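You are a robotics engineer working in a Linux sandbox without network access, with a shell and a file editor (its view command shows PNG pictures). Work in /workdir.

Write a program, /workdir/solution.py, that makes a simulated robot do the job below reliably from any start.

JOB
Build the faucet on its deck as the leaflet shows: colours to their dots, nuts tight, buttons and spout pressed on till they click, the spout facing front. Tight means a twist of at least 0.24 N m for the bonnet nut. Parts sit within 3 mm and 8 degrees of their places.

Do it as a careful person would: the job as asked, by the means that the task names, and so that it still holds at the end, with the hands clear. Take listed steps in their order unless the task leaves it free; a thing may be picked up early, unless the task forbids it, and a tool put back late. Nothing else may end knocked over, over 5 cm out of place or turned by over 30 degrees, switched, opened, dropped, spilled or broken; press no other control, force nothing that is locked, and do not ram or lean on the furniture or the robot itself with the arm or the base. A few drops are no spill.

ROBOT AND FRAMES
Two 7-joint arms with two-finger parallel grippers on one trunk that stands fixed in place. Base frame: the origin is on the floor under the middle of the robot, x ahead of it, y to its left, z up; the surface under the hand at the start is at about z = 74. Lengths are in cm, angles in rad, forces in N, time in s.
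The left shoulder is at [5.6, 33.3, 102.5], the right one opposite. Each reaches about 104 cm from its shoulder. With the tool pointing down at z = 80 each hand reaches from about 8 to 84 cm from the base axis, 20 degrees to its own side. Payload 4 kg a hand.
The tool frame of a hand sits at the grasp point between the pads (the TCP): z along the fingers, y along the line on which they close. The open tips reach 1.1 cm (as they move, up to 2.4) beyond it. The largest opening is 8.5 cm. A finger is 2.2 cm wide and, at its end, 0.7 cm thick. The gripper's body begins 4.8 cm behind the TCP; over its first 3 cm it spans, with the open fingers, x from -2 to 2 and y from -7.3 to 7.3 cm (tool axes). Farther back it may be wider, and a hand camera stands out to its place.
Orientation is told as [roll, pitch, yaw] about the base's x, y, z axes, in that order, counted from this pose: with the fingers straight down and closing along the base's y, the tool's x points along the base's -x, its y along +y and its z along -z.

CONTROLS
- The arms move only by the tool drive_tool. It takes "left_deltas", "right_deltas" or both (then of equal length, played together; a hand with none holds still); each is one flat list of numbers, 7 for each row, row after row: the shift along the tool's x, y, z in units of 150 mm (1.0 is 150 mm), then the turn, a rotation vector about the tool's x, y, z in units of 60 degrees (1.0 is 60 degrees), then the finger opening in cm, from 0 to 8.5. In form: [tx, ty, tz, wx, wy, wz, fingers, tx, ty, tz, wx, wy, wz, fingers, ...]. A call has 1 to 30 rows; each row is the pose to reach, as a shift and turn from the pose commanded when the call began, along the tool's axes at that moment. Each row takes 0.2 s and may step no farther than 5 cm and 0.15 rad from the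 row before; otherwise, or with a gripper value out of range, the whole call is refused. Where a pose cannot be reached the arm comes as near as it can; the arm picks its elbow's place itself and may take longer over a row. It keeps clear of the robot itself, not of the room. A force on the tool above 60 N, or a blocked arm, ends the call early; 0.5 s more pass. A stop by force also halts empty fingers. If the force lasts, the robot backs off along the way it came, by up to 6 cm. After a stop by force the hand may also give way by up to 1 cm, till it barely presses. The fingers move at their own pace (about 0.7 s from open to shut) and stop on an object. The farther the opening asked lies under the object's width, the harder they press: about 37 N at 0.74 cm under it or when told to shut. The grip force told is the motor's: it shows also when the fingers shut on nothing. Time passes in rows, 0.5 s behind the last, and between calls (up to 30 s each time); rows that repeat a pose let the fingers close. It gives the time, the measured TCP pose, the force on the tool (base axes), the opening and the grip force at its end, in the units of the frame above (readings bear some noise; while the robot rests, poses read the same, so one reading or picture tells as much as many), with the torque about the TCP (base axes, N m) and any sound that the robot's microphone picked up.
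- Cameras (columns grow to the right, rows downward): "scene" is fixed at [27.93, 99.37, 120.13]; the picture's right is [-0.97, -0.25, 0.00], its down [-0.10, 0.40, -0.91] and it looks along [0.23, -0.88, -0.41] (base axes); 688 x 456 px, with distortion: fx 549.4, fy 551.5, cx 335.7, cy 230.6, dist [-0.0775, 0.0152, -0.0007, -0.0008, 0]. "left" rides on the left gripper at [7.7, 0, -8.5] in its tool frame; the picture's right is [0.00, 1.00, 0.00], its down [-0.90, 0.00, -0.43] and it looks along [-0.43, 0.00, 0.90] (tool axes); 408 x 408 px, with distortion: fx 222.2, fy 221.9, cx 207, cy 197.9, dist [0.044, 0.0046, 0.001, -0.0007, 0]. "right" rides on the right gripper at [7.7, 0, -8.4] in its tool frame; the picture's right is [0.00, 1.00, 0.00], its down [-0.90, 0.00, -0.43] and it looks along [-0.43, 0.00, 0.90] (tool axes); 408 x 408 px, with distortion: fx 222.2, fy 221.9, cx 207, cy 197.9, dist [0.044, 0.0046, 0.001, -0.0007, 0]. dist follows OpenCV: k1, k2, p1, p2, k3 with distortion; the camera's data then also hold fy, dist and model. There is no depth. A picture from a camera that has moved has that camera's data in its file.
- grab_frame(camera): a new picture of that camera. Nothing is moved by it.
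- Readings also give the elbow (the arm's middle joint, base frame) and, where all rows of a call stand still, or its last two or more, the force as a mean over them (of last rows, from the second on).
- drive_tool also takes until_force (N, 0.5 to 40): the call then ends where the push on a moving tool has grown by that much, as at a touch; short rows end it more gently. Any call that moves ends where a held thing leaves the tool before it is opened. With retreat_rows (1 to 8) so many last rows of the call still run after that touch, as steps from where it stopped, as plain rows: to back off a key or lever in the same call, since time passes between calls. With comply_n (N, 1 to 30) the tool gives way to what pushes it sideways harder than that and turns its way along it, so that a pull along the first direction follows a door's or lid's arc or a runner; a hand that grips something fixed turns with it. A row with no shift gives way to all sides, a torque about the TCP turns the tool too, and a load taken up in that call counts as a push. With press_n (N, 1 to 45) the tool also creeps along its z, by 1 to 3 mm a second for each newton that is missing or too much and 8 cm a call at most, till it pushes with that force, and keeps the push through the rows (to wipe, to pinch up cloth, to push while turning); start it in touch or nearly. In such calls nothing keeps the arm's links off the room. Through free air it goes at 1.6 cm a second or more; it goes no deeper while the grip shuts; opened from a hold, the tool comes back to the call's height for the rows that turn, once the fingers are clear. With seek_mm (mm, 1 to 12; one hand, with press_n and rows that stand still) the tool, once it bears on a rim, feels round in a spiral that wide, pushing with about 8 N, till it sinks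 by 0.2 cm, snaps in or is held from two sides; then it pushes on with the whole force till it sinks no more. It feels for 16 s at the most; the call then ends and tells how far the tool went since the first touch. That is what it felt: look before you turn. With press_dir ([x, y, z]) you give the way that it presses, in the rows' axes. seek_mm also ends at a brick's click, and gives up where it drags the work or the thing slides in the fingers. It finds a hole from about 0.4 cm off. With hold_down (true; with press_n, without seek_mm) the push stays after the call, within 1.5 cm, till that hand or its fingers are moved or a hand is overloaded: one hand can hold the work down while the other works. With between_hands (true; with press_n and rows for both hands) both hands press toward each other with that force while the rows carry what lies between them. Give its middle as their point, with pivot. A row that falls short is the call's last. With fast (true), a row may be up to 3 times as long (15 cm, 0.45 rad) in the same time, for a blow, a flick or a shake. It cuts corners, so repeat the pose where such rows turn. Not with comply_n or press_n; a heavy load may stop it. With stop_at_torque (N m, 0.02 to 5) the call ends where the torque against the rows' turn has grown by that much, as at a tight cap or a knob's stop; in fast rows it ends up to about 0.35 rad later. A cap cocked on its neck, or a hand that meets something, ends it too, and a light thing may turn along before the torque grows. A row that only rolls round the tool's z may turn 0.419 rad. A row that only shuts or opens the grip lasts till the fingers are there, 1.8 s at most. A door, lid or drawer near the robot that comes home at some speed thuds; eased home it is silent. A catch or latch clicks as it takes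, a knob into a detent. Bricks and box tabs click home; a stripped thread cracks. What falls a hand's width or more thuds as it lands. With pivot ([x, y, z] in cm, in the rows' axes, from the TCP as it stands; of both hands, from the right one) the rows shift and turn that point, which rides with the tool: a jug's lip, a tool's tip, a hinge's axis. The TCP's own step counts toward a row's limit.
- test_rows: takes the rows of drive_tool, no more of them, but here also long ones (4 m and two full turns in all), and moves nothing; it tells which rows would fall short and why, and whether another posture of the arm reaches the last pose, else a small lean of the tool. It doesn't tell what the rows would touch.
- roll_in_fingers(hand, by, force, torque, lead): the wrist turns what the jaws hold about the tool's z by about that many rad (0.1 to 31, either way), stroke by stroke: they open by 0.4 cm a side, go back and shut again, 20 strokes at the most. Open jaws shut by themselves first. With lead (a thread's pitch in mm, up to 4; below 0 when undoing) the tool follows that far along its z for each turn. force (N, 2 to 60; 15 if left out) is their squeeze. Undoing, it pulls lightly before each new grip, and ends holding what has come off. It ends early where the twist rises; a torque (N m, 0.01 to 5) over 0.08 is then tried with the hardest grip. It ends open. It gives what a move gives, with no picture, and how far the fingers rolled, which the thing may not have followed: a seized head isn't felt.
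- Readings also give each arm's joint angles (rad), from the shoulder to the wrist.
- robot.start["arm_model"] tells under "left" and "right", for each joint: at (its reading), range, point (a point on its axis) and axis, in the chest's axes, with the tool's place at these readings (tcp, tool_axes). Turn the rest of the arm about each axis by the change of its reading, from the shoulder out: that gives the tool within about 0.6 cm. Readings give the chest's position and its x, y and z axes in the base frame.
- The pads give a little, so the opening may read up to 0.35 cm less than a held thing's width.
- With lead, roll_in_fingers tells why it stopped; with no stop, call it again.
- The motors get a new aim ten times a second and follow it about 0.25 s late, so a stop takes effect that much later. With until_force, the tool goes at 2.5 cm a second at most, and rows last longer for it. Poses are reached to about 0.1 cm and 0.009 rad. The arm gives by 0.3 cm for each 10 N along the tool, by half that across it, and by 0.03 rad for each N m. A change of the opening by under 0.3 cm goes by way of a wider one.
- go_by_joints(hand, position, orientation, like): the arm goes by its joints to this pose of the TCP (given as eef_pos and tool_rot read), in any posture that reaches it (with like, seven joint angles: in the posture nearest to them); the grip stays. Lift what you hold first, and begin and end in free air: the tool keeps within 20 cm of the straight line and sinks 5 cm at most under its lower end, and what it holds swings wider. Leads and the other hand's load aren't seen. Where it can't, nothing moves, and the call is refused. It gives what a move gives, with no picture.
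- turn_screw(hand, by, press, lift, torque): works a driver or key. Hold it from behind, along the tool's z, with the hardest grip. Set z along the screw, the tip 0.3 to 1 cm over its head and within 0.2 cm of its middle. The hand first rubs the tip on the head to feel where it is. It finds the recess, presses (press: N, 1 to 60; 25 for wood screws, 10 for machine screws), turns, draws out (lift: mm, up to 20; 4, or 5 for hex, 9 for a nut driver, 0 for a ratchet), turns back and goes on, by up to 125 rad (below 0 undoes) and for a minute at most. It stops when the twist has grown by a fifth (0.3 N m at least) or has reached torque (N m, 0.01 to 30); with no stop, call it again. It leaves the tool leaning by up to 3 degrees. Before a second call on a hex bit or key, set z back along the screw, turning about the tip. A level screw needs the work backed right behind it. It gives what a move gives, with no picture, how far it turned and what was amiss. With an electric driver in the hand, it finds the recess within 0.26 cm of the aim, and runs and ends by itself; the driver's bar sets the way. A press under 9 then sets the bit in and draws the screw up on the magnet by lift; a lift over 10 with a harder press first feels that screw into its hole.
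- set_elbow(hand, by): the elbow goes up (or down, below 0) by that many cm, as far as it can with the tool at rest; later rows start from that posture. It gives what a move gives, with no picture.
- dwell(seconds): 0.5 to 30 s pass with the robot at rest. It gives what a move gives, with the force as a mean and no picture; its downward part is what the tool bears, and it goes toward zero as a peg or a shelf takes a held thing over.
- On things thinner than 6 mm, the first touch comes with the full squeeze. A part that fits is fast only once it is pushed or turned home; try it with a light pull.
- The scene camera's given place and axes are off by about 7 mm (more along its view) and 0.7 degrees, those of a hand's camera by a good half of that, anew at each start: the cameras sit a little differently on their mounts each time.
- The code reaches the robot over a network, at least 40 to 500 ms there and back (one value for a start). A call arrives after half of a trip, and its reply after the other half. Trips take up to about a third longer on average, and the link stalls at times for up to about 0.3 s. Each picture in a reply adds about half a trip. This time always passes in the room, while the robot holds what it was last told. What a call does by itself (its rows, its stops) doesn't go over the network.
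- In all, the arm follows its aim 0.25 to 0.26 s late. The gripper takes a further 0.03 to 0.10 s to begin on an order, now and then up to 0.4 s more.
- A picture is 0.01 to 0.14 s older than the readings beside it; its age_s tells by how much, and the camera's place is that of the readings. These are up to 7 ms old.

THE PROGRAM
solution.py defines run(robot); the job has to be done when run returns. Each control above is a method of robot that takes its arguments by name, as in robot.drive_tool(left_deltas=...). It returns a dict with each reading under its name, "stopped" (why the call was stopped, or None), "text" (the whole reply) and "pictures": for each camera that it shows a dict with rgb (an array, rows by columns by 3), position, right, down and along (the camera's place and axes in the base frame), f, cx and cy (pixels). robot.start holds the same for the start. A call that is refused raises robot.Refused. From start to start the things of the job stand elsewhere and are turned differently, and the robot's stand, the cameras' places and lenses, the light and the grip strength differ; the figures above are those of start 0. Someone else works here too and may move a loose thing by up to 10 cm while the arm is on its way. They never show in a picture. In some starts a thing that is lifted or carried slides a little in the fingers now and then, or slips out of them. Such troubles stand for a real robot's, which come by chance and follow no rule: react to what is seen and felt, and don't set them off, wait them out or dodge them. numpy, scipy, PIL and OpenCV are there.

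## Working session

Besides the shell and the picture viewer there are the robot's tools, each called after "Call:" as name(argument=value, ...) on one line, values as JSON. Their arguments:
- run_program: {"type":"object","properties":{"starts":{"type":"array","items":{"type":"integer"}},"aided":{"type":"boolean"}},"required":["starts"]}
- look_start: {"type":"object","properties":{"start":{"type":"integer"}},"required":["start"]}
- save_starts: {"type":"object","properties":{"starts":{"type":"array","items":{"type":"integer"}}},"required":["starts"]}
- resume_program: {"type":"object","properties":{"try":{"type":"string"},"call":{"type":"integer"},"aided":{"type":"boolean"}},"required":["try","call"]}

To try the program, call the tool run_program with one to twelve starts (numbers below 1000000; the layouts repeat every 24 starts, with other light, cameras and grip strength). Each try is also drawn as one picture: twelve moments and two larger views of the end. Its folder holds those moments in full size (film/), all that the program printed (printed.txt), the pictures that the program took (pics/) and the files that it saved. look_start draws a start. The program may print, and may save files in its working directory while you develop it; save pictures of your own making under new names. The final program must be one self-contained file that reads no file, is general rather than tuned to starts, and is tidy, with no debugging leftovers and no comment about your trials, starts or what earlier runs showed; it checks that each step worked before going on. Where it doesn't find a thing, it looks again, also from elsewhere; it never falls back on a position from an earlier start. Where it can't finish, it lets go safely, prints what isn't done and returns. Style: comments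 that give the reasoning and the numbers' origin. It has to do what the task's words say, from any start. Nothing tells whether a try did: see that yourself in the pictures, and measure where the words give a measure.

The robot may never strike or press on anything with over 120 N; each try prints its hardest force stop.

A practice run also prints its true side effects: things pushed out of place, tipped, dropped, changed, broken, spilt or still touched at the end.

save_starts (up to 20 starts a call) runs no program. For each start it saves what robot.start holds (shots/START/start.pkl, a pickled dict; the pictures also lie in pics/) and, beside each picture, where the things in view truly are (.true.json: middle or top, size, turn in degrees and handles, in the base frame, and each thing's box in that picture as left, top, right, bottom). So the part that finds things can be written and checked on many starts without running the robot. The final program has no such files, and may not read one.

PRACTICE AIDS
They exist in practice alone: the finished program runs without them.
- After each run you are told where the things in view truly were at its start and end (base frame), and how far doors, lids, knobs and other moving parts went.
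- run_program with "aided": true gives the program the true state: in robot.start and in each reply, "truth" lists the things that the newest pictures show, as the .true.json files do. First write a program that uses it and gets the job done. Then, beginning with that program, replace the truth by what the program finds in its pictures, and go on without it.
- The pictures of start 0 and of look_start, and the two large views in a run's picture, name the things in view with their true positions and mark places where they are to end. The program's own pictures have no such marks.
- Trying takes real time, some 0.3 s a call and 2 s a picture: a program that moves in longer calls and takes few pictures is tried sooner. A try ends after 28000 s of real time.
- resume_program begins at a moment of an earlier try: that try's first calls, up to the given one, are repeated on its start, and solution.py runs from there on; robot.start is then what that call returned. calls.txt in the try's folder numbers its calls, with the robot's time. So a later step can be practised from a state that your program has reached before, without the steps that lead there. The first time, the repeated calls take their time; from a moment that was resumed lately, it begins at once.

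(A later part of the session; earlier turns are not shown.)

```bash
cd /workdir; cat src/d_find.py src/d_find2.py
```

```text
# --------------------------------------------------------------------------------- finding

class Plan:
    """A grid over a stretch of the bench, onto which the pictures are laid, level by level."""
    CELL = 0.2

    def __init__(self, views, low, high):
        self.views, self.low = views, np.array(low[:2], float)
        self.x, self.y = np.meshgrid(*(np.arange(low[k], high[k], self.CELL) for k in (0, 1)), indexing="ij")

    def tint(self, name, z):
        """The weighted sum of a tint over the views, and the sum of the weights."""
        total, weights = np.zeros((2, *self.x.shape), np.float32)
        for view in self.views:
            # Sights flatter than 48 degrees from upright show more of a part's flank than of its top.
            reach = 1.1 * (view.eye[2] - z)
            low, high = (np.clip((view.eye[:2] + r - self.low) / self.CELL, 0, self.x.shape).astype(int)
                         for r in (-reach, reach))
            if (high > low).all():
                x, y = self.x[low[0]:high[0], :1].astype(np.float32), self.y[:1, low[1]:high[1]].astype(np.float32)
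                value, free = view.sample(name, view.project(x, y, float(z)))
                weight = ramp(np.hypot(x - float(view.eye[0]), y - float(view.eye[1])), float(reach), 0.4 * float(reach))
                total[low[0]:high[0], low[1]:high[1]] += weight * value
                weights[low[0]:high[0], low[1]:high[1]] += weight * free
        return total, weights

    def ring(self, name, z, inner, outer, lobes=0):
        """Mean of a tint on a ring round each cell; with lobes, that harmonic of it (complex)."""
        n = int(np.ceil(outer / self.CELL))
        x, y = np.mgrid[-n:n + 1, -n:n + 1] * self.CELL
        ring = ((np.hypot(x, y) >= inner - 0.01) & (np.hypot(x, y) <= outer + 0.01)).astype(np.float32)
        ring /= ring.sum()
        total, weights = self.tint(name, z)
        weights = cv2.filter2D(weights, -1, ring)
        if lobes:
            wave = ring * np.exp(1j * lobes * np.arctan2(y, x))
            total = cv2.filter2D(total, -1, wave.real) + 1j * cv2.filter2D(total, -1, wave.imag)
        else:
            total = cv2.filter2D(total, -1, ring)
        return total / np.maximum(weights, 1e-3), weights > 0.05

    def likeness(self, zones, colour, floor):
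        """How well each cell matches the zones (0 to 1), and a cross's yaw there."""
        shares, yaw = [], np.zeros_like(self.x)
        for name, z, inner, outer in zones:
            if name == "cross":
                wave, known = self.ring("grey", floor + z, inner, outer, lobes=4)
                share, yaw = np.minimum(np.abs(wave) / 0.17, 1), np.angle(wave) / 4
            else:
                tint = name.lstrip("-").replace("own", colour or "")
                share, known = self.ring(tint, floor + z, inner, outer)
                share = 1 - share if name[0] == "-" else share
            shares.append(np.clip(share, 0, 1) * known)
        return np.prod(shares, 0) ** (2 / len(shares)), yaw

    def covered(self, outline):
        mask = np.zeros(self.x.shape, np.uint8)
        cv2.fillConvexPoly(mask, np.round((outline[:, 1::-1] - self.low[::-1]) / self.CELL).astype(np.int32), 1)
        return mask > 0

    def peaks(self, zones, colour, floor, allowed, count, least):
        """The best matching places: (likeness, position, yaw)."""
        score, yaw = self.likeness(zones, colour, floor)
        score = score * allowed
        found = []
        while len(found) < count and score.max() > least:
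            k = np.unravel_index(np.argmax(score), score.shape)
            found.append((float(score[k]), np.array([self.x[k], self.y[k], floor]), float(yaw[k])))
            score[np.hypot(self.x - self.x[k], self.y - self.y[k]) < 2.5] = 0
        return found


def facing(views, pos, count=3):
    """The views that look most steeply down on a place."""
    usable = [v for v in views if v.shows(np.array([pos]), 0.3)[0]]
    return sorted(usable, key=lambda v: apart(v.eye, pos) / (v.eye[2] - pos[2]))[:count]


def measure(views, thing, span):
    """Fit a standing part to the pictures.  Returns the fitted part and the strength of its edges."""
    freedoms = on_table(span)
    if thing.kind in (HANDLE, SPOUT):
        freedoms.append(spin(UP, 0.15))
    if thing.kind is SPOUT:
        freedoms.append(spin(thing.axes[:, 1], 0.05))   # it leans on its peg
    pos, axes, quality = fit(views, thing.kind.shape, thing.pos, thing.axes, freedoms)
    return Thing(thing.kind, thing.colour, pos, axes), quality


def by_edges(view, thing):
    """A part measured anew by its edges alone, if they show within 0.4 cm of where it should be; else None."""
    twist = [spin(UP, 0.1)] if thing.kind is HANDLE or not thing.upright else []
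    pos, axes, quality = fit([view], thing.kind.shape, thing.pos, thing.axes, on_table(0.6) + twist, thing.middle)
    found = replace(thing, pos=pos, axes=axes)
    note("edges", thing.name, round(quality, 2), found.middle - thing.middle)  # DEV
    if quality < 0.2:   # bare mat gives less
        return None
    if thing.kind is SPOUT and thing.upright:   # the hand sees it end-on, so its place cannot be bettered
        return thing
    return found if apart(found.middle, thing.middle) < 0.4 and (quality > 0.25 or not thing.upright) else None


def candidates(plan, kind, colour, floor, allowed, count):
    """Parts of one kind in the plan, as (score, part); colours and edges must both agree."""
    found = []
    for likeness, pos, yaw in plan.peaks(kind.zones, colour, floor, allowed, count, 0.15):
        views = facing(plan.views, pos + kind.height * UP)
        thing, quality = measure(views, Thing(kind, colour, pos, turn(yaw * UP)), 0.6)
        found.append((likeness * quality, thing))
    return found


def find_dot(views, colour, near=None):
    """A coloured dot on the deck's grey top: (likeness, position), or None."""
    low, high = BENCH if near is None else (near[:2] - 4, near[:2] + 4)
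    zones = [("own", 0, 0, 0.5), ("grey", 0, 1.0, 1.25)]
    found = [peak[:2] for view in views for peak in Plan([view], low, high).peaks(zones, colour, DECK_TOP, 1, 1, 0.4)]
    return max(found, key=lambda peak: peak[0], default=None)


@dataclass
class Deck:
    pos: np.ndarray   # the foot of the middle post
    yaw: float        # of its x, which points to the back
    sides: dict       # for each dot's colour, +1 on the left or -1 on the right

    def at(self, x, y, z):
        return np.r_[(self.pos + turn(self.yaw * UP) @ [x, y, 0])[:2], z]

    def outline(self):
        return rectangle(self.at(0, DECK_MIDDLE_Y, TABLE), self.yaw, (-DECK_HALF[0], DECK_HALF[0]), DECK_HALF[1])


def rectangle(origin, yaw, x_range, half_y):
    (near, far), y = x_range, half_y
    return origin + np.array([(near, -y, 0), (far, -y, 0), (far, y, 0), (near, y, 0)]) @ turn(yaw * UP).T


def find_deck(views):
    """The deck from its two dots, which lie 20.4 apart along its front."""
    red, blue = (find_dot(views, colour) for colour in ("red", "blue"))
    if red is None or blue is None or abs(apart(red[1], blue[1]) - 2 * VALVE_Y) > 2.5:
        return None
    side = 1 if red[1][1] > blue[1][1] else -1
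    left = side * (red[1] - blue[1])
    yaw = np.arctan2(-left[0], left[1])
    return Deck((red[1] + blue[1]) / 2 - DOT_X * heading(yaw), yaw, {"red": side, "blue": -side})


DOT, VALVE_RIM, HOLE = flat(0.7), flat(1.03, 1.35), flat(1.41)


def calibrate(views, deck):
    """Solve for both cameras' mount errors and the deck's place, from the deck's known marks.

    First the dots alone, found by colour however far off; then, twice, all marks by their edges.
    Returns the median misfit in pixels.
    """
    cameras = list({id(v.camera): v.camera for v in views}.values())
    dots = [(DOT, (DOT_X, side * VALVE_Y, DECK_TOP), 1.0, colour) for colour, side in deck.sides.items()]
    rims = [(VALVE_RIM, (0, side * VALVE_Y, VALVE_TOP), 0.5, None) for side in (1, -1)]
    for marks in [dots] + 2 * [dots + rims + [(HOLE, (0, HOLE_Y, DECK_TOP), 0.7, None)]]:
        sightings = []
        for view, (shape, place, weight, colour) in itertools.product(views, marks):
            pos = deck.at(*place)
            if marks is dots:
                dot = find_dot([view], colour, pos)
                if dot is None:
                    continue
                pos = dot[1]
            rim = circle(pos, shape[0].rings[-1][0] + 0.2, 8)
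            if view.shows(rim, 0.3).all() and apart(view.eye, pos) < 1.1 * (view.eye[2] - pos[2]):
                pos, _, quality = fit([view], shape, pos, np.eye(3), on_table(0.4))
                if quality > 0.35:
                    sightings.append((view, place, view.pixels(pos), weight))
        if min(sum(s[0].camera is camera for s in sightings) for camera in cameras) < 4:
            return np.inf

        def misfit(x):
            deck.pos[:2], deck.yaw = x[:2], x[2]
            for k, camera in enumerate(cameras):
                camera.error = x[3 + 6 * k:9 + 6 * k].copy()
            for view in views:
                view.refresh()
            # The mounts are told to be off by some 0.4 cm and 0.007 rad; a mark reads to 0.15 px.
            prior = [camera.error * 0.15 / np.repeat([0.4, 0.007], 3) for camera in cameras]
            return np.concatenate([w * (v.pixels(deck.at(*place)) - uv) for v, place, uv, w in sightings] + prior)

        guess = np.concatenate([deck.pos[:2], [deck.yaw]] + [camera.error for camera in cameras])
        best = least_squares(misfit, guess, loss="soft_l1", f_scale=0.2, x_scale="jac")
        left_over = np.median(np.abs(misfit(best.x)))
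    return left_over


def find_leaflet(views, deck):
    """Middle of the leaflet's lower edge and its yaw: paper just within its outline, mat just outside."""
    across = np.linspace(1 - LEAFLET_HALF, LEAFLET_HALF - 1, 14)
    ends = [(side, z) for side in (-1, 1) for z in (0.5, 1, 1.5, 2, 3, 4, 5)]
    inner = np.array([(0.5 * LEAFLET_LEAN, y, 0.5) for y in across]
                     + [(z * LEAFLET_LEAN, side * (LEAFLET_HALF - 0.5), z) for side, z in ends])
    outer = np.array([(-0.9, y, 0) for y in across] + [(z - 0.5, side * (LEAFLET_HALF + 1.0), 0) for side, z in ends])
    best, spans = np.r_[deck.at(22, 2.5, 0)[:2], 0], np.array([12, 14, 0.24])   # it stands behind the gaskets
    for per_side in (12, 4):
        grid = best + spans * np.array(list(itertools.product(np.linspace(-1, 1, 2 * per_side + 1), repeat=3)))
        cos, sin = np.cos(grid[:, 2:]), np.sin(grid[:, 2:])
        score = 1
        for tint, q in (("paper", inner), ("mat", outer)):
            points = np.dstack([grid[:, :1] + cos * q[:, 0] - sin * q[:, 1], grid[:, 1:2] + sin * q[:, 0] + cos * q[:, 1],
                                TABLE + q[:, 2] + 0 * cos])
            total, seen = np.sum([view.sample(tint, view.pixels(points)) for view in facing_region(views, best[:2], 42)], 0)
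            score = score * (total / np.maximum(seen, 0.5)).mean(1)
        good = score >= score.max() - 0.01
        best, spans = grid[good].mean(0) if per_side == 4 else grid[np.argmax(score)], spans * 1.5 / per_side
    return np.r_[best[:2], TABLE], best[2]


def facing_region(views, pos, radius):
    return [view for view in views if apart(view.eye, pos) < radius] or views


def outlines(plan, mask):
    """The patches of a mask over a plan, largest first, as (area, convex outline on the table)."""
    found = cv2.findContours(mask.astype(np.uint8), cv2.RETR_EXTERNAL, cv2.CHAIN_APPROX_SIMPLE)[0]
    hulls = [cv2.convexHull(outline) for outline in found]
    return sorted(((cv2.contourArea(hull) * plan.CELL ** 2,
                    np.c_[plan.low + plan.CELL * hull[:, 0, ::-1], np.full(len(hull), TABLE)]) for hull in hulls),
                  key=lambda patch: -patch[0])


def patches(plan, tint, z, closing):
    """Where a tint prevails: specks under 0.8 cm are dropped and gaps under closing are bridged."""
    total, weights = plan.tint(tint, z)
    mask = cv2.morphologyEx((total > 0.4 * weights + 0.01).astype(np.uint8), cv2.MORPH_OPEN, np.ones((5, 5), np.uint8))
    return cv2.morphologyEx(mask, cv2.MORPH_CLOSE, np.ones((2 * int(closing / plan.CELL / 2) + 1,) * 2, np.uint8))


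def mat_outline(plan):
    return outlines(plan, patches(plan, "mat", TABLE, 1.0))[0][1]


def blocks(plan):
    """Outlines of the wooden racks and holders on the mat."""
    mat = mat_outline(plan)
    return [outline for area, outline in outlines(plan, patches(plan, "wood", TABLE + 1.3, 1.0))
            if area > 10 and depth_inside(mat, outline.mean(0)) > 0]


def find_spout(views, near, span):
    """The standing spout near a place: grey along its bend and not beside it.  Returns (score, part)."""
    line = spout_line(np.linspace(0, PI, 11))
    offsets = np.arange(-span, span + 0.1, 0.6)
    grid = np.array(list(itertools.product(offsets + near[0], offsets + near[1], np.arange(0, 2 * PI, PI / 24))))
    cos, sin = np.cos(grid[:, 2:]), np.sin(grid[:, 2:])
    views = facing(views, np.r_[near[:2], TABLE + 10], 4)
    if not views:
        return 0.0, None

    def share(tint, q):
        points = np.dstack([grid[:, :1] + cos * q[:, 0] - sin * q[:, 1], grid[:, 1:2] + sin * q[:, 0] + cos * q[:, 1],
                            HOLDER_TOP + q[:, 2] + 0 * cos])
        total, seen = np.sum([view.sample(tint, view.pixels(points)) for view in views], 0)
        return (total / np.maximum(seen, 0.5)).mean(1)

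    holder = np.array([(x, y, 0) for x in (-2, 0, 2.5, 5, 7) for y in (-2, 2)], float)
    score = (share("grey", line) * (1 - share("grey", np.vstack([line[3:8] + 1.8 * EY, line[3:8] - 1.8 * EY])))
             * (0.3 + share("warm", holder)))
    x, y, yaw = grid[np.argmax(score)]
    spout, quality = measure(views, Thing(SPOUT, None, np.array([x, y, HOLDER_TOP]), turn(yaw * UP)), 0.6)
    return float(score.max() * quality), spout




# A part that has fallen may lie in any attitude, on anything.

def resting_tips(kind):
    """The angles from upright at which a part rests on level ground: the long sides of its profile's hull."""
    if kind in (HANDLE, SPOUT):
        return np.array([0, PI] if kind is HANDLE else [PI / 2])
    profile = np.vstack([kind.shape[0].outer, kind.shape[0].outer * [-1, 1]]).astype(np.float32)
    hull = cv2.convexHull(profile)[:, 0]
    sides = np.roll(hull, -1, 0) - hull
    return np.array([abs(np.arctan2(dz, dr)) for dr, dz in sides if dz >= 0 and np.hypot(dr, dz) > 0.8])


def attitudes(kind, tips):
    """A part's axes at some angles from upright, in all directions: 0.26 rad apart, or 1 cm at the ends of a long one."""
    spins = {HANDLE: np.arange(6) * PI / 12, SPOUT: [PI / 2, -PI / 2]}.get(kind, [0.0])
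    ways = max(24, 2 * PI * kind.reach)
    return [turn(way * UP) @ turn(tip * EY) @ turn(about * UP) for about in spins
            for tip in tips if tip < 1.6 or kind not in REVERSIBLE
            for way in np.linspace(0, 2 * PI, max(1, round(ways * np.sin(tip))), endpoint=False)]


def share_seen(views, tint, points):
    """For each row of points, the share that shows a tint."""
    total, seen = sum((np.array(view.sample(tint, view.pixels(points))) for view in views),
                      np.zeros((2, *points.shape[:2]))).sum(2)
    return total / np.maximum(seen, points.shape[1])


def body_points(thing, count=25):
    """Points just under a part's surface."""
    body = np.vstack([piece.surface(0.8) for piece in thing.kind.shape])
    return body[::len(body) // count + 1] @ thing.axes.T + thing.pos


def overlap(views, thing):
    """How well a part's silhouette and the strange patches round it cover each other, from 0 to 1."""
    both, either = 0, 1
    for view in views:
        shape, near = np.zeros((2, *view.size[::-1]), np.uint8)
        for piece in thing.kind.shape:
            rings = np.round(view.pixels(piece.surface() @ thing.axes.T + thing.pos)).astype(np.int32).reshape(-1, 12, 2)
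            for pair in zip(rings, rings[1:]):
                cv2.fillConvexPoly(shape, cv2.convexHull(np.vstack(pair)), 1)
        ball = circle(0 * UP, thing.kind.reach + 1.5) @ view.axes.T + thing.middle
        cv2.fillConvexPoly(near, np.round(view.pixels(ball)).astype(np.int32), 1)
        strange, free = view.tints["strange"] > 127, view.tints["free"] > 127
        both += np.sum(free & strange & (shape > 0))
        either += np.sum(free & (strange & (near > 0) | (shape > 0)))
    return both / either


def scan(views, thing, shifts, tint):
    """The best of those shifts of a part in which it shows a tint, by its colour and its edges: (score, part)."""
    body = body_points(thing)
    for name in dict.fromkeys((tint, thing.tint)):
        share = share_seen(views, name, body + shifts[:, None]) if len(shifts) else np.zeros(0)
        shifts, share = shifts[share > 0.35], share[share > 0.35]
    total, count = np.zeros(len(shifts)), 0
    for view in views if len(shifts) else []:
        points, _, normal = edges_in_view(view, thing.kind.shape, thing.pos + shifts.mean(0), thing.axes)
        few = slice(0, None, len(points) // 50 + 1)
        if len(points) >= 8:
            moved = view.pixels(points[few] + (shifts - shifts.mean(0))[:, None]).astype(np.float32)
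            total, count = total + view.edge_strength(moved, normal[few]).sum(1), count + moved.shape[1]
    if not count:
        return 0.0, thing
    score = np.sqrt(share) * total / count + 0.2 * share_seen(views, "strange", body + shifts[:, None])
    return score.max(), replace(thing, pos=thing.pos + shifts[np.argmax(score)])


def into_colour(views, thing):
    """Shift and turn a part till the most of it shows its colour; this draws it in from farther off than edges do."""
    for k, (moves, _) in enumerate(search_rounds(6)):
        moves, body = moves * 0.8 ** k, body_points(thing, 80)
        turns = moves[:, 3:] * 1.5 / thing.kind.reach
        share = share_seen(views, thing.tint, body + moves[:, None, :3] + np.cross(turns[:, None], body - thing.middle))
        best = np.argmax(share - 0.02 * np.linalg.norm(moves, axis=1))
        thing = thing.turned(turns[best], thing.middle)
        thing.pos += moves[best, :3]
    return thing


def measure_fallen(views, thing, level):
    """Fit a fallen part, on level ground by its place and yaw, else in all its freedoms.  Returns (score, part)."""
    twist = min(0.6 / thing.kind.reach, 0.3)
    freedoms = on_table(0.3) + [spin(UP, twist)] + ([] if level else [slide(UP, 0.45), spin(EX, twist), spin(EY, twist)])
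    thing = into_colour(views, thing) if thing.kind is SPOUT else thing
    pos, axes, quality = fit(views, thing.kind.shape, thing.pos, thing.axes, freedoms, thing.middle)
    thing = replace(thing, pos=pos, axes=axes)
    return quality * np.sqrt(share_seen(views, thing.tint, body_points(thing)[None])[0]), thing


def tinted(views, tint, kind, spots):
    """Whether a tint shows round each of some spots as it would round a part's middle."""
    rings = [(BEND, 1.0), (BEND, 3.0)] if kind is SPOUT else [(0.3, 0.8), (0.8 * min(kind.radius, 2.6), 0.6), (1.0, 2.0)]
    return share_seen(views, tint, spots[:, None] + np.vstack([circle(z * UP, r, 8) for r, z in rings])) > 0.2


def resting_places(room, kind, spots, axes, overhang):
    """A part's middle over those spots where it would stay: it touches on every side of its middle."""
    cloud = (kind.surface[::len(kind.surface) // 90 + 1] - kind.middle) @ axes.T
    under, beside = (room.tops((spots[:, None] + cloud).reshape(-1, 3), margin).reshape(len(spots), -1) - cloud[:, 2]
                     for margin in (0, 0.5))
    z = under.max(1)
    stays = ((beside > z[:, None] - 0.3) @ (cloud @ circle(0 * UP, 1, 8).T > -overhang)).all(1)
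    middles = np.c_[spots[:, :2], z][stays]
    # The room's columns stand higher than the round and sloping things in them.
    return np.vstack([middles, middles[~room.level(middles, kind.radius)] - 0.7 * UP])


def find_fallen(views, part, room, places, tint, sites, credit):
    """How a part may lie, on one of the places that show a tint or caught on one of the sites, as (score, part).

    credit(part) weighs what is found by how likely it is beforehand.
    """
    kind, offers = part.kind, []

    def offer(near, axes, middles, rests):
        if len(near) > 1 and len(middles):
            score, thing = scan(near, replace(part, pos=-axes @ kind.middle, axes=axes), middles, tint)
            offers.append((score * credit(thing) * (1.1 if rests else 1), thing, rests))

    leaning = np.arange(*{HANDLE: (1, 4), SPOUT: (5, 8)}.get(kind, (1, 12))) * PI / 12
    tiles = np.floor(places[:, :2] / 6)
    for tile in np.unique(tiles, axis=0):
        spots = places[(tiles == tile).all(1)]
        near = facing(views, spots.mean(0))
        spots = spots[tinted(near, tint, kind, spots)]
        uneven = spots[~room.level(spots, kind.reach)]
        for axes in attitudes(kind, resting_tips(kind)) if len(spots) else []:
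            offer(near, axes, resting_places(room, kind, spots, axes, 1.3), True)
        for axes in attitudes(kind, leaning) if len(uneven) else []:
            offer(near, axes, resting_places(room, kind, uneven, axes, 0.3), False)
    caught = np.array(list(itertools.product(*2 * [np.arange(-1.2, 1.3, 0.3)], np.arange(0, 8.1, 0.5))))
    for site in sites:
        for axes in [part.axes] + ([] if kind is SPOUT else attitudes(kind, np.r_[0, leaning[:5]])):
            offer(facing(views, site), axes, site + axes @ kind.middle + caught, False)
    found = []
    for _, thing, rests in sorted(offers, key=lambda o: -o[0])[:20]:
        on_level = rests and kind is not SPOUT and room.level(thing.middle[None], 0.5)[0]
        score, thing = measure_fallen(facing(views, thing.middle, 4), thing, on_level)
        found.append((score * (1 if on_level else 0.92), thing))
    return found
```

```bash
cd /workdir; cat src/e_plan.py src/f_arm.py
```

```text
# -------------------------------------------------------------------------------- planning

FINGERS_DOWN = np.diag([1.0, -1.0, -1.0])
READING_ZERO = np.diag([-1.0, 1.0, -1.0])   # the tool's axes when tool_rot reads zero
TILTS = (0.0, 0.12, 0.24, 0.36, 0.5, 0.65, 0.8)
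WRIST_BACK = 30.95              # from the TCP to the wrist, by the arm's model
FOLDED, STRETCH = 28.0, 72.5    # from the shoulder to the wrist: the elbow's stop, and 1 cm short of the straight arm
ROOM_TO_GRIP, ROOM_TO_LET_GO = 2.2, 1.6   # how much wider than the part the jaws open


@dataclass(eq=False)
class Pose:
    """The TCP, the bearing of the hand's camera side, and how far the fingers lean to that side."""
    pos: np.ndarray
    bearing: float
    tilt: float = 0.0

    @property
    def axes(self):
        return turn(self.bearing * UP) @ turn(-self.tilt * EY) @ FINGERS_DOWN

    def shifted(self, by):
        return replace(self, pos=self.pos + by)

    def at_height(self, z):
        return replace(self, pos=np.r_[self.pos[:2], z])

    def like(self, other):
        return apart(self.pos, other.pos) < 8 and abs(self.bearing - other.bearing) < 0.2 and abs(self.tilt - other.tilt) < 0.15

    def toward(self, other, step):
        """Poses on the straight way to another, at most step and 0.13 rad apart; the last is the other."""
        turning = np.hypot(other.bearing - self.bearing, other.tilt - self.tilt)
        count = max(1, int(np.ceil(max(np.linalg.norm(other.pos - self.pos) / step, turning / 0.13))))
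        return [Pose(*(a + k / count * (b - a) for a, b in
                       ((self.pos, other.pos), (self.bearing, other.bearing), (self.tilt, other.tilt))))
                for k in range(1, count + 1)]


def gripper_points(*openings):
    """Points on the hand's outside in the tool frame, about 1 cm apart."""
    def grid(xs, ys, zs):
        return [(x, side * y, z) for x in xs for y in ys for z in zs for side in (1, -1)]

    points = (grid((-2, 0, 2), np.arange(0, 7.4, 1.04), [-4.8])       # palm and links
              + grid((6.3, 7.4, 8.5, 9.6), (0, 0.85, 1.7), [-7.6])    # camera
              + grid((-5, -4), (0, 1.2, 2.4), [-8.5])                 # box across from it
              + grid((5, 6.5, 8), (0, 1.6, 3.2, 4.7), (-14, -16)))    # housing behind it
    for opening in openings:
        half, tip = opening / 2, tip_reach(opening)
        points += grid((-1.1, 0, 1.1), (half, half + 0.7), [tip])
        points += grid((-1.1, 0, 1.1), (half, half + 1.45), tip - np.array([0.6, 1.6, 2.6]))
        for back in (3.5, 4.3, 5.1, 5.9):
            points += grid((-2, 0, 2), (half, min(7.3, half + 1.5 + 1.3 * (back - 3.2))), [tip - back])
    return np.vstack([points] + [circle(z * UP, 4.7) for z in (-8, -12, -16, -21, -26, -31)])


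class Room:
    """The height of all that stands on the bench, from columns (outline, top)."""
    CELL, LOW = 0.25, BENCH[0] - 30

    def __init__(self, columns, floor=TABLE):
        tops = np.full(((BENCH[1] + 30 - self.LOW) / self.CELL).astype(int), floor, np.float32)
        for outline, top in sorted(columns, key=lambda column: column[1]):
            corners = np.round((outline[:, 1::-1] - self.LOW[::-1]) / self.CELL).astype(np.int32)
            cv2.fillConvexPoly(tops, cv2.convexHull(corners), float(max(top, floor)))
        self.widened = {0: tops}

    def tops(self, points, margin):
        """The highest top within margin of each point."""
        if margin not in self.widened:
            size = 2 * int(round(margin / self.CELL)) + 1
            self.widened[margin] = cv2.dilate(self.widened[0], cv2.getStructuringElement(cv2.MORPH_ELLIPSE, (size, size)))
        tops = self.widened[margin]
        cells = np.clip(np.round((points[:, :2] - self.LOW) / self.CELL).astype(int), 0, np.array(tops.shape) - 1)
        return tops[cells[:, 0], cells[:, 1]]

    def level(self, points, radius):
        """Whether there is only table, or only deck, within radius of each point."""
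        around = np.vstack([circle(0 * UP, r) for r in (0, radius / 2, radius)])
        tops = self.tops((points[:, None] + around).reshape(-1, 3), 0).reshape(-1, len(around))
        return np.isclose(tops, TABLE).all(1) | np.isclose(tops, DECK_TOP).all(1)

    def lowest(self, pose, body, margin):
        """The height of the TCP at which a body (points in the tool frame) comes down on something."""
        offsets = body @ pose.axes.T
        return float((self.tops(pose.pos + offsets, margin) - offsets[:, 2]).max())

    def route(self, start, goal, body, least):
        """A way from above start to above goal that keeps 2 cm from everything, and no higher than that.

        It climbs and sinks at 45 degrees and does not dip between two obstacles.
        """
        poses = [start] + start.toward(goal, 2.4)
        need = np.array([max(self.lowest(pose, body, 2.0) + 1.8, least) for pose in poses])
        need[0], need[-1] = max(need[0], start.pos[2]), max(need[-1], goal.pos[2])
        rows = np.arange(len(poses))
        z = (need - 2.4 * np.abs(rows[:, None] - rows)).max(1)
        z = np.minimum(np.maximum.accumulate(z), np.maximum.accumulate(z[::-1])[::-1])
        return [pose.at_height(height) for pose, height in zip(poses, z)]


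def hold_on(thing, tilt):
    """What the jaws close on at an upright part, and the height of their ends over its foot."""
    if thing.kind is HANDLE and tilt > 0.4:
        return 2.2, 1.0             # leaning fingers do not fit between its arms; their corners take the hub
    if thing.kind is GASKET and abs(thing.pos[2] - RACK_TOP) > 0.4:
        return GASKET.width, 0.07   # off its pedestal, the fingers cannot end below it
    return thing.kind.width, thing.kind.tip


def grip_pose(thing, bearing, tilt):
    """Where the tool stands to grip an upright part.

    A leaning finger's lower corner comes to the height that hold_on gives, and the part's
    axis runs through the middle of the finger's section up to 0.8 cm above that corner.
    """
    pose, (width, tip) = Pose(np.zeros(3), bearing, tilt), hold_on(thing, tilt)
    slope, rise = max(np.tan(tilt), 1e-6), min(0.8, thing.kind.height - tip - 0.1)
    middle = (min(rise / slope, 2.2 / np.cos(tilt) - rise * slope) - rise * slope) / 2
    corner = thing.pos + tip * UP - middle * heading(bearing)
    return pose.shifted(corner + pose.axes @ [1.1, 0, -tip_reach(width)])


def in_range(bearings, outward):
    """Those bearings that the wrist can turn to, counted round outward."""
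    return [outward + d for d in wrap(np.array(bearings) - outward) if abs(d) < 2.3]


def grip_bearings(thing, outward):
    """Bearings at which the jaws can take an upright part."""
    if thing.kind is HANDLE:
        return in_range(thing.yaw + PI / 4 + np.arange(4) * PI / 2, outward)   # the fingers go between its arms
    if thing.kind is SPOUT:
        return in_range([thing.yaw + PI], outward)                             # the bend passes out under the palm
    return in_range(outward + np.arange(24) * PI / 12, outward)


def pose_cost(arm, pose, room, body):
    """What a working pose costs: lean, twist, stretch, crowding and past trouble.  Infinite where it cannot be had."""
    stretch = arm.stretch(pose.shifted(8 * UP))   # it is approached from 8 cm higher
    if not FOLDED < stretch < STRETCH or arm.side * pose.pos[1] < -30:   # farther across is the other arm
        return np.inf
    if room.lowest(pose, body, 0.25) > pose.pos[2] + 0.02:
        return np.inf
    tight = [room.lowest(pose, body, margin) > pose.pos[2] + 0.02 for margin in (0.75, 1.25, 2.0)]
    return (1.5 * abs(pose.tilt) + 0.15 * abs(pose.bearing - arm.outward(pose.pos)) + 0.005 * stretch
            + 0.1 * max(stretch - 68, 0) + np.dot(tight, (1.2, 0.5, 0.2)) + 0.6 * sum(map(pose.like, arm.balked)))


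def best_grip(arm, thing, tilt, room, slack):
    """The cheapest way for one arm to hold a part where it stands: (cost, pose)."""
    body = gripper_points(thing.kind.width, thing.kind.width + slack)
    poses = [grip_pose(thing, bearing, tilt) for bearing in grip_bearings(thing, arm.outward(thing.pos))]
    return min(((pose_cost(arm, pose, room, body), pose) for pose in poses),
               key=lambda option: option[0], default=(np.inf, None))


@dataclass
class Carry:
    """A planned move of a part by one arm, and the width at which the jaws should then stand."""
    cost: float
    arm: object
    take: Pose
    put: Pose
    width: float


def plan_carry(arms, thing, from_room, goal, to_room, most_tilt):
    """The cheapest move of an upright part; the lean stays the same, so the part stays upright."""
    plans = []
    for arm, tilt in itertools.product(arms, (t for t in TILTS if t <= most_tilt)):
        take_cost, take = best_grip(arm, thing, tilt, from_room, ROOM_TO_GRIP)
        if take_cost < np.inf:
            put_cost, put = best_grip(arm, goal, tilt, to_room, ROOM_TO_LET_GO)
            if put_cost < np.inf:
                plans.append(Carry(take_cost + put_cost, arm, take, put, hold_on(thing, tilt)[0]))
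    return min(plans, key=lambda plan: plan.cost, default=None)


def as_held(thing, pos, axes):
    """A part in the frame of the tool that has gripped it: the jaws square its axis and draw it to their middle."""
    held = thing.within(pos, axes)
    axis = held.axes[:, 2]
    held = held.turned(np.cross(axis, unit(axis * [1, 0, 1])), held.pos + (held.kind.tip + 0.5) * axis)
    held.pos[1] = 0
    return held


def upright_tilt(held):
    """The lean of the tool in which a held part is upright."""
    return np.arctan2(held.axes[0, 2], -held.axes[2, 2])


def holding_pose(held, pos, bearing):
    """The pose in which a held part is upright with its foot at pos."""
    pose = Pose(np.zeros(3), bearing, upright_tilt(held))
    return pose.shifted(pos - pose.axes @ held.pos)


# A fallen part is stood up by taking it with the tool leaning one way and setting it down leaning the
# other.  At these limits the camera, or the box across from it, is about level with the finger ends.
LEANS = np.linspace(-0.55, 1.15, 18)


def putting_tilt(held):
    """The lean in which to set a held part down, how far it then is from upright, and whether it will stand."""
    upright = upright_tilt(held)
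    tilt = np.clip(upright, LEANS[0], LEANS[-1])
    stands = abs(upright - tilt) < 0.45 * held.kind.topples
    if not stands:   # it is laid on its side, for the next move to stand up
        tilt = np.clip(upright - np.sign(upright - tilt) * 1.45, LEANS[0], LEANS[-1])
    return tilt, abs(upright - tilt), stands


def best_put(arm, held, room, spots):
    """The cheapest way to set a held part down on one of the spots: (cost, pose)."""
    tilt, _, stands = putting_tilt(held)
    body = gripper_points(held.kind.width, held.kind.width + ROOM_TO_LET_GO)
    options = [(np.inf, None)]
    for (rank, spot), twist in itertools.product(enumerate(spots), np.linspace(-2.2, 2.2, 9)):
        pose = Pose(np.zeros(3), arm.outward(spot) + twist, tilt)
        part = held.carried(pose.pos, pose.axes)
        pose = pose.shifted(spot - np.r_[(part.pos if stands else part.middle)[:2], part.surface()[:, 2].min()])
        # Should the hand touch the bench first, a fall of 0.7 cm does no harm.
        cost = pose_cost(arm, pose.shifted(0.7 * UP), room, body) + 0.003 * rank
        if not stands:   # the next grip leans back from its top, so that has to point away and be near
            cost += 0.1 * max(apart(spot, arm.shoulder) - 54, 0) - part.axes[:, 2] @ heading(arm.outward(spot))
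        options.append((cost, pose))
    return min(options, key=lambda option: option[0])


def fallen_grips(arm, thing, room):
    """The ways in which the jaws can take a fallen part across its axis: (cost, pose)."""
    kind, axis = thing.kind, thing.axes[:, 2]
    hold, body = thing.pos + (kind.tip + 0.5) * axis, gripper_points(kind.width, kind.width + ROOM_TO_GRIP)
    bearings = (grip_bearings(thing, arm.outward(hold)) if kind is HANDLE else
                in_range(np.arctan2(axis[1], axis[0]) + np.arange(12) * PI / 6, arm.outward(hold)))
    for bearing, tilt in itertools.product(bearings, LEANS):
        askew = abs(axis @ heading(bearing + PI / 2))
        # The pads should cover the hold well; where the ground is in the way, an edge of them has to do.
        for depth, aside in itertools.product((1.2, 0.7, 0.3), (0, 0.35, -0.35, 0.7, -0.7)) if askew < 0.45 else []:
            pose = Pose(hold, bearing, tilt)
            pose = pose.shifted(pose.axes @ [aside, 0, depth - tip_reach(kind.width)])
            cost = pose_cost(arm, pose.shifted(-0.05 * UP), room, body)
            if cost < np.inf and thing.within(pose.pos, pose.axes).surface()[:, 2].min() > -4.3:   # clear of the palm
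                yield cost + 4 * askew + abs(aside) + 1.2 - depth, pose
                break


def plan_righting(arms, thing, room, spots_for):
    """A move that stands a fallen part up, or else lays it so that the next move can."""
    takes = []
    flips = [thing.turned(PI * thing.axes[:, 0], thing.middle)] if thing.kind in REVERSIBLE else []
    for arm, part in itertools.product(arms, [thing] + flips):
        for cost, take in fallen_grips(arm, part, room):
            held = as_held(part, take.pos, take.axes)
            tilt, left, stands = putting_tilt(held)
            if left < 1.65:
                takes.append((cost + 1.5 * abs(tilt) + (2 * left / part.kind.topples if stands else 8), arm, take, held))
    for cost, arm, take, held in sorted(takes, key=lambda option: option[0])[:12]:
        put = best_put(arm, held, room, spots_for(held))[1]
        if put:
            return Carry(cost, arm, take, put, thing.kind.width)
    return None


# ------------------------------------------------------------------------------------ arms

SHOULDER = np.array([5.6, 33.3, 0.0])   # from the chest
SAFE_TIPS = TABLE + 13.0                # empty fingers travel over the tallest loose part, wherever it may be


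class Arm:
    """One arm.  Rows count from the commanded pose, which no reading tells, so it is kept in aim."""

    def __init__(self, robot, hand):
        self.robot, self.hand, self.side = robot, hand, 1 if hand == "left" else -1
        self.reply = robot.start
        self.shoulder = np.array(robot.start["chest position"]) + SHOULDER * [1, self.side, 1]
        self.rest = Pose(np.array([42.0, 52.0 * self.side, TABLE + 26]), 0.0)
        self.opening = self.read("width")
        self.aim = self.goal = self.pose(self.wrist_bearing())
        self.held = None     # the part in the jaws, in the tool frame
        self.balked = []     # goals that ended in trouble; the next plan shuns them
        self.heard = ""
        self.camera = Camera(robot.start["pictures"][hand], *self.frame())

    def read(self, name):
        return self.reply[f"{self.hand}_{name}"]

    def frame(self):
        return (np.array(self.read("eef_pos"), float),
                Rotation.from_euler("xyz", self.read("tool_rot")).as_matrix() @ READING_ZERO)

    def outward(self, pos):
        return np.arctan2(pos[1] - self.shoulder[1], pos[0] - self.shoulder[0])

    def stretch(self, pose):
        """The distance from the shoulder to the wrist in a pose."""
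        return np.linalg.norm(pose.pos - WRIST_BACK * pose.axes[:, 2] - self.shoulder)

    def wrist_bearing(self):
        """The bearing, roughly, from the last joint: it tells which way round the wrist is wound."""
        return self.outward(self.frame()[0]) - self.side * self.read("joint angles")[6]

    def pose(self, near=None):
        """The measured pose, its bearing counted within half a turn of near (or of the aim's)."""
        (pos, axes), near = self.frame(), self.aim.bearing if near is None else near
        return Pose(pos, near + wrap(np.arctan2(axes[0, 1], -axes[1, 1]) - near), np.arctan2(axes[2, 0], -axes[2, 2]))

    def load(self):
        """The held part in the base frame."""
        return self.held.carried(*self.frame())

    def look(self):
        reply = self.robot.grab_frame(camera=self.hand)
        self.heard += str(reply.get("heard", ""))
        dev_look(self, reply)  # DEV
        return View(reply["pictures"][self.hand], self.camera, self.read("width"), *self.frame())

    def clicked(self):
        return "snap" in self.heard or "click" in self.heard

    def call(self, control, **arguments):
        try:
            self.reply = getattr(self.robot, control)(**arguments)
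        except self.robot.Refused as refusal:
            raise Trouble(f"the {self.hand} arm refused a move ({refusal})") from None
        self.heard += str(self.reply.get("heard", ""))
        return self.reply["stopped"] or ""

    def drive(self, poses, **options):
        """Go through poses, one to a row.  Returns whether a touch asked for in options ended it."""
        for first in range(0, len(poses), 30):
            rows, origin, axes, some = [], self.aim.pos, self.aim.axes, poses[first:first + 30]
            for pose in some:
                twist = Rotation.from_matrix(axes.T @ pose.axes).as_rotvec()
                rows += [*((pose.pos - origin) @ axes / 15), *(twist / (PI / 3)), self.opening]
            stop = self.call("drive_tool", **{f"{self.hand}_deltas": [float(x) for x in rows]}, **options)
            short = any("out of reach" in key for key in self.reply)
            self.aim = self.pose((self.aim.bearing + some[-1].bearing) / 2) if stop or short else some[-1]
            if "left the tool" in stop:
                raise self.lose()
            if short or (stop and not options):
                raise Trouble(f"the {self.hand} arm did not get there ({stop or 'out of reach'})")
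            if stop:
                return True
        return False

    def lose(self):
        """Note that the jaws are empty, and where the part was last."""
        lost, self.held = self.held and self.load(), None
        return Trouble("the part left the fingers", lost)

    def move(self, *goals, step=4.0):
        """A free move.  The arm arrives within about 0.15 cm, so the reading slowly mends the aim."""
        poses = [self.aim]
        for goal in goals:
            poses += poses[-1].toward(goal, step)
        self.drive(poses[1:] + 2 * poses[-1:])
        now = self.pose()
        self.aim = Pose(*(a + 0.3 * (b - a) for a, b in ((self.aim.pos, now.pos), (self.aim.bearing, now.bearing),
                                                         (self.aim.tilt, now.tilt))))

    def settle(self, goal):
        """Take out what is left of a move's error; friction in the joints leaves some 0.07 cm."""
        for _ in range(4):
            error = goal.pos - self.pose().pos
            if np.hypot(*error[:2]) < 0.05 and abs(error[2]) < 0.12:
                break
            self.drive(3 * [self.aim.shifted(0.8 * error)])
            self.check_jaws()

    def check_jaws(self):
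        """Empty jaws reach the opening asked and so stop pressing, or they shut."""
        if self.held and (self.read("gripper_force") < 3 or self.read("width") < 0.3):
            raise self.lose()

    def travel(self, goal, room, opening=None):
        """Go over all obstacles to above goal; it ends higher than goal where the room demands."""
        self.goal, self.opening = goal, self.opening if opening is None else opening
        if self.held:
            sagging = self.held.surface() + [0, 0, 0.7]   # it may slide down in the jaws
            way = room.route(self.aim, goal, np.vstack([gripper_points(self.read("width")), sagging]), 0)
        else:
            body = gripper_points(self.read("width"), self.opening)
            way = room.route(self.aim, goal, body, SAFE_TIPS + tip_reach(self.opening))
        # The first pose is repeated, so that the lagging arm is up before it moves off.
        self.move(way[0], *way, step=3.5)
        self.check_jaws()

    def lower(self, z, force, step):
        """Go straight down till the TCP is at z or something pushes back.  Returns whether it touched."""
        poses = self.aim.toward(self.aim.at_height(z), step)
        return self.drive(poses + 2 * poses[-1:], until_force=force)

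    def ease_off(self):
        """Aim at where the tool is, so that it stops pushing."""
        self.drive(2 * [replace(self.aim, pos=self.pose().pos)])

    def set_jaws(self, opening):
        self.opening = float(np.clip(opening, 0, 8.5))
        self.drive(4 * [self.aim])

    def roll(self, **arguments):
        """Turn what the jaws stand round, stroke by stroke.  Returns whether its twist rose, and how far they rolled."""
        stop = self.call("roll_in_fingers", hand=self.hand, **arguments)
        self.aim, self.opening = self.pose(self.wrist_bearing()), self.read("width")
        return bool(stop), self.reply["fingers rolled"]

    def take_posture(self, pose):
        """Go by the joints to a pose, elbow up and the last joint in the middle of its range."""
        out = self.outward(pose.pos)
        like = [-self.side * out, 0.4, 0, 1.5, 0, 1.2, -self.side * (pose.bearing - out)]
        angles = Rotation.from_matrix(pose.axes @ READING_ZERO).as_euler("xyz")
        self.call("go_by_joints", hand=self.hand, position=pose.pos.tolist(), orientation=angles.tolist(),
                  like=[float(x) for x in like])
        self.aim = self.pose(pose.bearing)

    def park(self, room):
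        """Out of the other arm's way.  Elbow and wrist wander from move to move; here they are set right."""
        if np.linalg.norm(self.aim.pos - self.rest.pos) > 1:
            self.travel(self.rest, room)
        joints = self.read("joint angles")
        if abs(joints[2]) > 0.8 or abs(joints[4]) > 1.2:
            self.take_posture(self.rest)
```

```bash
cd /workdir; cat src/g_bench.py
```

```text
# ------------------------------------------------------------------------------- the bench

LOOKING_DOWN = 0.445   # the tilt at which a hand's camera looks straight down
SURVEY_Z = TABLE + 37
# Three staggered rows of camera places, (x, tilt, ys): every spot shows in two pictures at least,
# though the fingers hide a wedge of each.
SURVEY = [(43, 0.1, range(-66, 58, 20)), (56, 0.35, range(-56, 50, 20)), (73, LOOKING_DOWN, range(-66, 58, 20))]
LEAST_SCORE = 0.22   # colour times edge strength: a part scores over 0.3, a look-alike under 0.2
SURE_SCORE = 0.4     # with any attitude allowed, a look-alike can score nearly this


class Bench:
    """What is known of the bench, and the looking that keeps it up to date."""

    def __init__(self, robot):
        self.arms = [Arm(robot, hand) for hand in ("left", "right")]
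        self.deck = self.leaflet = self.mat = None
        self.fixtures = []    # columns of the racks and holders
        self.pedestals = []   # where the gaskets lay at first
        self.peg = None       # and where the spout stood
        self.loose, self.mounted = [], []
        self.mirages = []     # where a part seemed to be, but was not

    # ---- the room

    def room(self, without=None, site=None):
        """The obstacles; but for one loose part, and for what stands on one site of the deck."""
        if self.mat is None:
            return Room([], HOLDER_TOP + SPOUT.height)
        columns = [(self.deck.outline(), DECK_TOP)] + self.fixtures
        columns += [(circle(self.deck.at(0, y, 0), 1.4), top)
                    for y, top in ((VALVE_Y, VALVE_TOP), (0, POST_TOP), (-VALVE_Y, VALVE_TOP)) if y != site]
        columns += [(circle(pos, 1.5), RACK_TOP + 0.8) for pos in self.pedestals
                    if without is None or apart(pos, without.pos) > 1.5]
        for thing in self.loose + self.mounted:
            if thing is not without and (site is None or self.site_under(thing) != site):
                columns += thing.columns()
        foot, yaw = self.leaflet
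        for z in np.arange(0, LEAFLET_HEIGHT, 0.5):
            columns.append((rectangle(foot, yaw, (z * LEAFLET_LEAN, 18), LEAFLET_HALF), TABLE + z + 0.5))
        return Room(columns)

    def site_under(self, thing):
        return next((y for y in SITES if apart(thing.pos, self.deck.at(0, y, 0)) < 1.5), None)

    def room_round(self, thing):
        """The obstacles to gripping a loose part."""
        return self.room(without=thing, site=self.site_under(thing))

    def engage(self, arm):
        """Clear the way for one arm."""
        for other in self.arms:
            if other is not arm:
                other.park(self.room())

    def picture(self, arm, eye, bearing=0.0, tilt=LOOKING_DOWN):
        """A picture from eye, or from as near to it as the arm gets."""
        pose, room = Pose(np.zeros(3), bearing, tilt), self.room()
        pose = pose.shifted(eye - pose.axes @ arm.camera.mount_pos)
        while arm.stretch(pose) > STRETCH - 2:
            pose = pose.shifted(-heading(arm.outward(pose.pos)))
        self.engage(arm)
        with suppress(Trouble):
            arm.travel(pose, room, opening=0)
            low = max(pose.pos[2], room.lowest(pose, gripper_points(0), 2.0) + 1.5)
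            if low < arm.aim.pos[2] - 2:
                arm.lower(low, 4, 0.5)
        return arm.look()

    def look_round(self, pos, height):
        """Four pictures from round a place; the fingers hide the near side of each, so they lie toward the robot."""
        return [self.picture(self.nearer_arm(pos), np.r_[pos[:2] + height * np.array(offset), TABLE + height])
                for offset in ((-0.26, -0.26), (0.07, -0.26), (0.07, 0.26), (-0.26, 0.26))]

    def nearer_arm(self, pos):
        return min(self.arms, key=lambda arm: apart(arm.shoulder, pos))

    # ---- the first look

    def explore(self):
        for arm in self.arms:
            arm.take_posture(arm.rest)
        views = self.survey()
        for arm in self.arms:
            arm.camera.mat = mat_colour([view.rgb for view in views if view.camera is arm.camera])
        for view in views:
            view.refresh()
        self.deck = find_deck(views)
        if self.deck is None:
            views += self.survey(shift=(-6, -8))
            self.deck = find_deck(views)
        if self.deck is None:
            raise GiveUp("the deck was not found")
        # With the cameras as they come, all is known to a cm, which is enough to go near the deck.
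        plan = Plan(views, *BENCH)
        holders = [(outline.min(0) + outline.max(0)) / 2 for outline in blocks(plan)]
        holders.sort(key=lambda pos: -apart(pos, self.deck.pos))
        spout_views = self.spot_spout(holders[:4], -5) or self.spot_spout(holders, 1)
        if not spout_views:
            raise GiveUp("the spout was not found")
        self.chart(plan)
        self.calibrate(views)
        for view in spout_views:
            view.refresh()
        self.loose = [measure(spout_views, self.loose[0], 1.0)[0]]
        self.peg = self.loose[0].pos
        self.chart(plan)
        if not self.take_stock(plan):
            self.take_stock(Plan(views + self.survey(shift=(-6, -8)), *BENCH))
        self.note_fixtures(plan)
        dev_chart(self, views)  # DEV

    def survey(self, shift=(0, 0)):
        return [self.picture(arm, np.array([x + shift[0], y + shift[1], SURVEY_Z]), 0.0, tilt)
                for arm in self.arms for row, (x, tilt, ys) in enumerate(SURVEY)
                for y in ys[::arm.side * (1 if row % 2 else -1)] if y * arm.side > 0]

    def calibrate(self, views):
        """Close pictures of the deck, from sides that tell a camera's shift from its turn."""
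        for rise in (0, 3):
            for arm in self.arms:
                y, across = arm.side * 3, -arm.side * PI / 2
                for x, y, z, bearing, tilt in ((-7, y, 22, 0, LOOKING_DOWN), (2, y, 21, 0, 0),
                                               (0, -2, 22, across, 0.25), (0, 2, 21, -across * 0.7, 0.1)):
                    views = views + [self.picture(arm, self.deck.at(x, y, DECK_TOP + z + rise), bearing, tilt)]
            misfit = calibrate(views, self.deck)
            note("calibration", misfit, self.deck, [arm.camera.error for arm in self.arms])  # DEV
            if misfit < 0.3:
                return
        raise GiveUp("the cameras could not be calibrated on the deck")

    def spot_spout(self, holders, ahead):
        """Find the spout on one of some blocks.  Its arch shows well only from the side.  Returns the pictures."""
        for middle in holders:
            views = [self.picture(self.nearer_arm(middle), np.r_[middle[:2] + (ahead, y), SURVEY_Z]) for y in (-9, 9)]
            score, spout = find_spout(views, middle, 5.4)
            note("spout", middle, score, spout and (spout.pos, spout.yaw, spout.axes[:, 2]))  # DEV
            if score > 0.12:   # chrome mirrors the mat, so even the spout scores low
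                self.loose.append(spout)
                return views
        return []

    def chart(self, plan):
        self.mat, self.leaflet = mat_outline(plan), find_leaflet(plan.views, self.deck)

    def open_ground(self, plan):
        """Where a part can stand: on the mat, 2 cm within its edge, but not under the deck or the leaflet."""
        mat = cv2.erode(plan.covered(self.mat).astype(np.uint8), np.ones((21, 21), np.uint8), borderValue=0) > 0
        return mat & ~plan.covered(self.deck.outline()) & ~plan.covered(rectangle(*self.leaflet, (0, 18), LEAFLET_HALF))

    def take_stock(self, plan):
        """Find the parts of the kit; the best matches claim their places first.  Returns whether all are there."""
        ground, wanted, offers = self.open_ground(plan), {}, []
        for kind, colour, count in KIT:
            wanted[kind, colour] = count
            offers += candidates(plan, kind, colour, RACK_TOP if kind is GASKET else TABLE, ground, count + 6)
        self.loose = [thing for thing in self.loose if thing.kind is SPOUT]
        for score, thing in sorted(offers, key=lambda offer: -offer[0]):
            clash = any(apart(thing.pos, other.pos) < 0.8 * (thing.kind.radius + other.kind.radius)
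                        for other in self.loose if other.kind is not SPOUT)
            if score > LEAST_SCORE and wanted[thing.kind, thing.colour] and not clash:
                wanted[thing.kind, thing.colour] -= 1
                self.loose.append(thing)
                note("stock", thing.name, round(score, 2), thing.pos, round(thing.yaw, 2))  # DEV
            elif score > 0.15:  # DEV
                note("  rejected", thing.name, round(score, 2), thing.pos)  # DEV
        note("missing", [(k.name, c, n) for (k, c), n in wanted.items() if n])  # DEV
        return not any(wanted.values())

    def note_fixtures(self, plan):
        self.pedestals = sorted((thing.pos for thing in self.loose if thing.kind is GASKET), key=lambda pos: pos[1])
        self.fixtures = [(circle(self.peg, 0.6), PEG_TOP)]
        if len(self.pedestals) == 3:
            left = self.pedestals[2] - self.pedestals[0]
            self.fixtures.append((rectangle(self.pedestals[1], np.arctan2(-left[0], left[1]), (-3, 3), 12.5), TABLE + 0.6))
        for outline in blocks(plan):
            middle = outline.mean(0)
            if all(apart(middle, thing.pos) > (7 if thing.kind is GASKET else 1.5)   # neither that board nor a brass part
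                   for thing in self.loose if thing.kind is not SPOUT):
                self.fixtures.append((outline, HOLDER_TOP if depth_inside(outline, self.peg) > 0 else TABLE + 2.4))

    # ---- finding a part again

    def standing_near(self, views, thing, floor, span):
        """Upright parts of one sort within span of a thing, other than those known to be elsewhere: (score, part)."""
        plan = Plan(views, np.maximum(thing.pos[:2] - span - 4, BENCH[0]), np.minimum(thing.pos[:2] + span + 4, BENCH[1] + 4))
        ground = self.open_ground(plan) & (np.hypot(plan.x - thing.pos[0], plan.y - thing.pos[1]) < span)
        return [(score, found) for score, found in candidates(plan, thing.kind, thing.colour, floor, ground, 5)
                if all(apart(found.pos, other.pos) > 2 for other in self.loose if other is not thing)]

    def sight(self, view, thing):
        """Measure a part anew in one close picture: where it was, else within the 10 cm that it may have been moved."""
        def by_colours(span):
            offers = self.standing_near([view], thing, thing.pos[2], span) if thing.upright and thing.kind.zones else []
            score, found = max(offers, key=lambda offer: offer[0], default=(0, None))
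            offers and note("sight", thing.name, span, round(score, 2), found and found.pos - thing.pos)  # DEV
            return found if score > LEAST_SCORE else None

        found = by_colours(2.5) or by_edges(view, thing) or by_colours(12)
        if found is None:
            raise Trouble(f"the {thing.name} is not where it was", thing)
        thing.pos, thing.axes = found.pos, found.axes

    def likeliest(self, views, part, span):
        """The likeliest way for a part to lie within span of its last place: (score, part).

        Strange patches on the bare mat are tried first; only then the deck, the posts and the holders.
        """
        def credit(thing):
            grey_on_grey = thing.tint == "grey" and depth_inside(self.deck.outline(), thing.middle) > -1
            known = any(np.linalg.norm(thing.middle - other.middle) < 1 for other in self.loose + self.mounted
                        if other.kind is thing.kind or other in self.loose)
            return ((0 if known else 1) * (0.75 if grey_on_grey else 1) * (0.9 if thing.lean > 2.3 else 1)
                    * 0.6 ** sum(np.linalg.norm(thing.middle - place) < 1.5 for place in self.mirages))

        def rated(offers):
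            return [((score + 0.4 * overlap(facing(views, thing.middle, 4), thing)) * credit(thing), thing)
                    for score, thing in offers]

        room, plan = self.room(), Plan(views, *BENCH)
        for view in views:
            view.mark_strange(room, self.mat)
        near = (plan.covered(self.mat) & ~plan.covered(rectangle(*self.leaflet, (0, 18), LEAFLET_HALF))
                & (np.hypot(plan.x - part.middle[0], plan.y - part.middle[1]) < span))
        places = np.c_[plan.x[near], plan.y[near]]
        places = np.c_[places, room.tops(places, 0)]
        places = places[places[:, 2] < DECK_TOP + 0.6]
        sites = [self.deck.at(0, y, DECK_TOP - 1.8 if y == HOLE_Y else DECK_TOP) for y in SITES]
        sites += self.pedestals if part.kind is GASKET else []
        sites = [site for site in sites if apart(site, part.middle) < span + part.kind.reach]
        if part.kind is SPOUT:
            spout = find_spout(views, self.peg, 0.6)[1]
            offers = rated([measure(facing(views, spout.middle, 4), spout, 0.3)[::-1]]) if spout else []
        else:
            offers = rated(self.standing_near(views, part, TABLE, span + 1))
        for tint, caught_on in (("strange", []), (part.tint, sites)):
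            offers += rated(find_fallen(views, part, room, places, tint, caught_on, credit))
            best = max(offers, key=lambda offer: offer[0], default=(0.0, part))
            if best[0] > SURE_SCORE and overlap(facing(views, best[1].middle, 4), best[1]) > 0.4:
                break
        dev_offers(self, views, part, offers)  # DEV
        note("likeliest", part.name, span, tint, [(round(s, 2), t.middle, round(t.lean, 2)) for s, t in sorted(offers, key=lambda o: -o[0])[:4]])  # DEV
        return best

    def search(self, part):
        """Find a part that has gone astray: round its last place first, then over the whole bench, twice."""
        views = self.look_round(part.middle, max(27, 23 + part.kind.height))
        score, found = self.likeliest(views, part, 20)
        for enough, shift in ((SURE_SCORE, (0, 0)), (LEAST_SCORE, (-6, -8))):
            if score < enough:
                views += self.survey(shift)
                score, found = self.likeliest(views, part, 160)
        if score < LEAST_SCORE / 2:
            raise GiveUp(f"the {part.name} was not found")
        self.loose.append(found)   # so that the close look keeps clear of it
        views = self.look_round(found.middle, 15 + found.middle[2] - TABLE + max(found.kind.reach - 2, 0))
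        self.loose.remove(found)
        close_score, close = self.likeliest(views, found, 2)
        if close_score < 0.5 * score:
            self.mirages.append(found.middle)
            raise Trouble(f"a close look does not show the {part.name}", part)
        self.loose.append(close)
        dev_found(close)  # DEV
        return close
```

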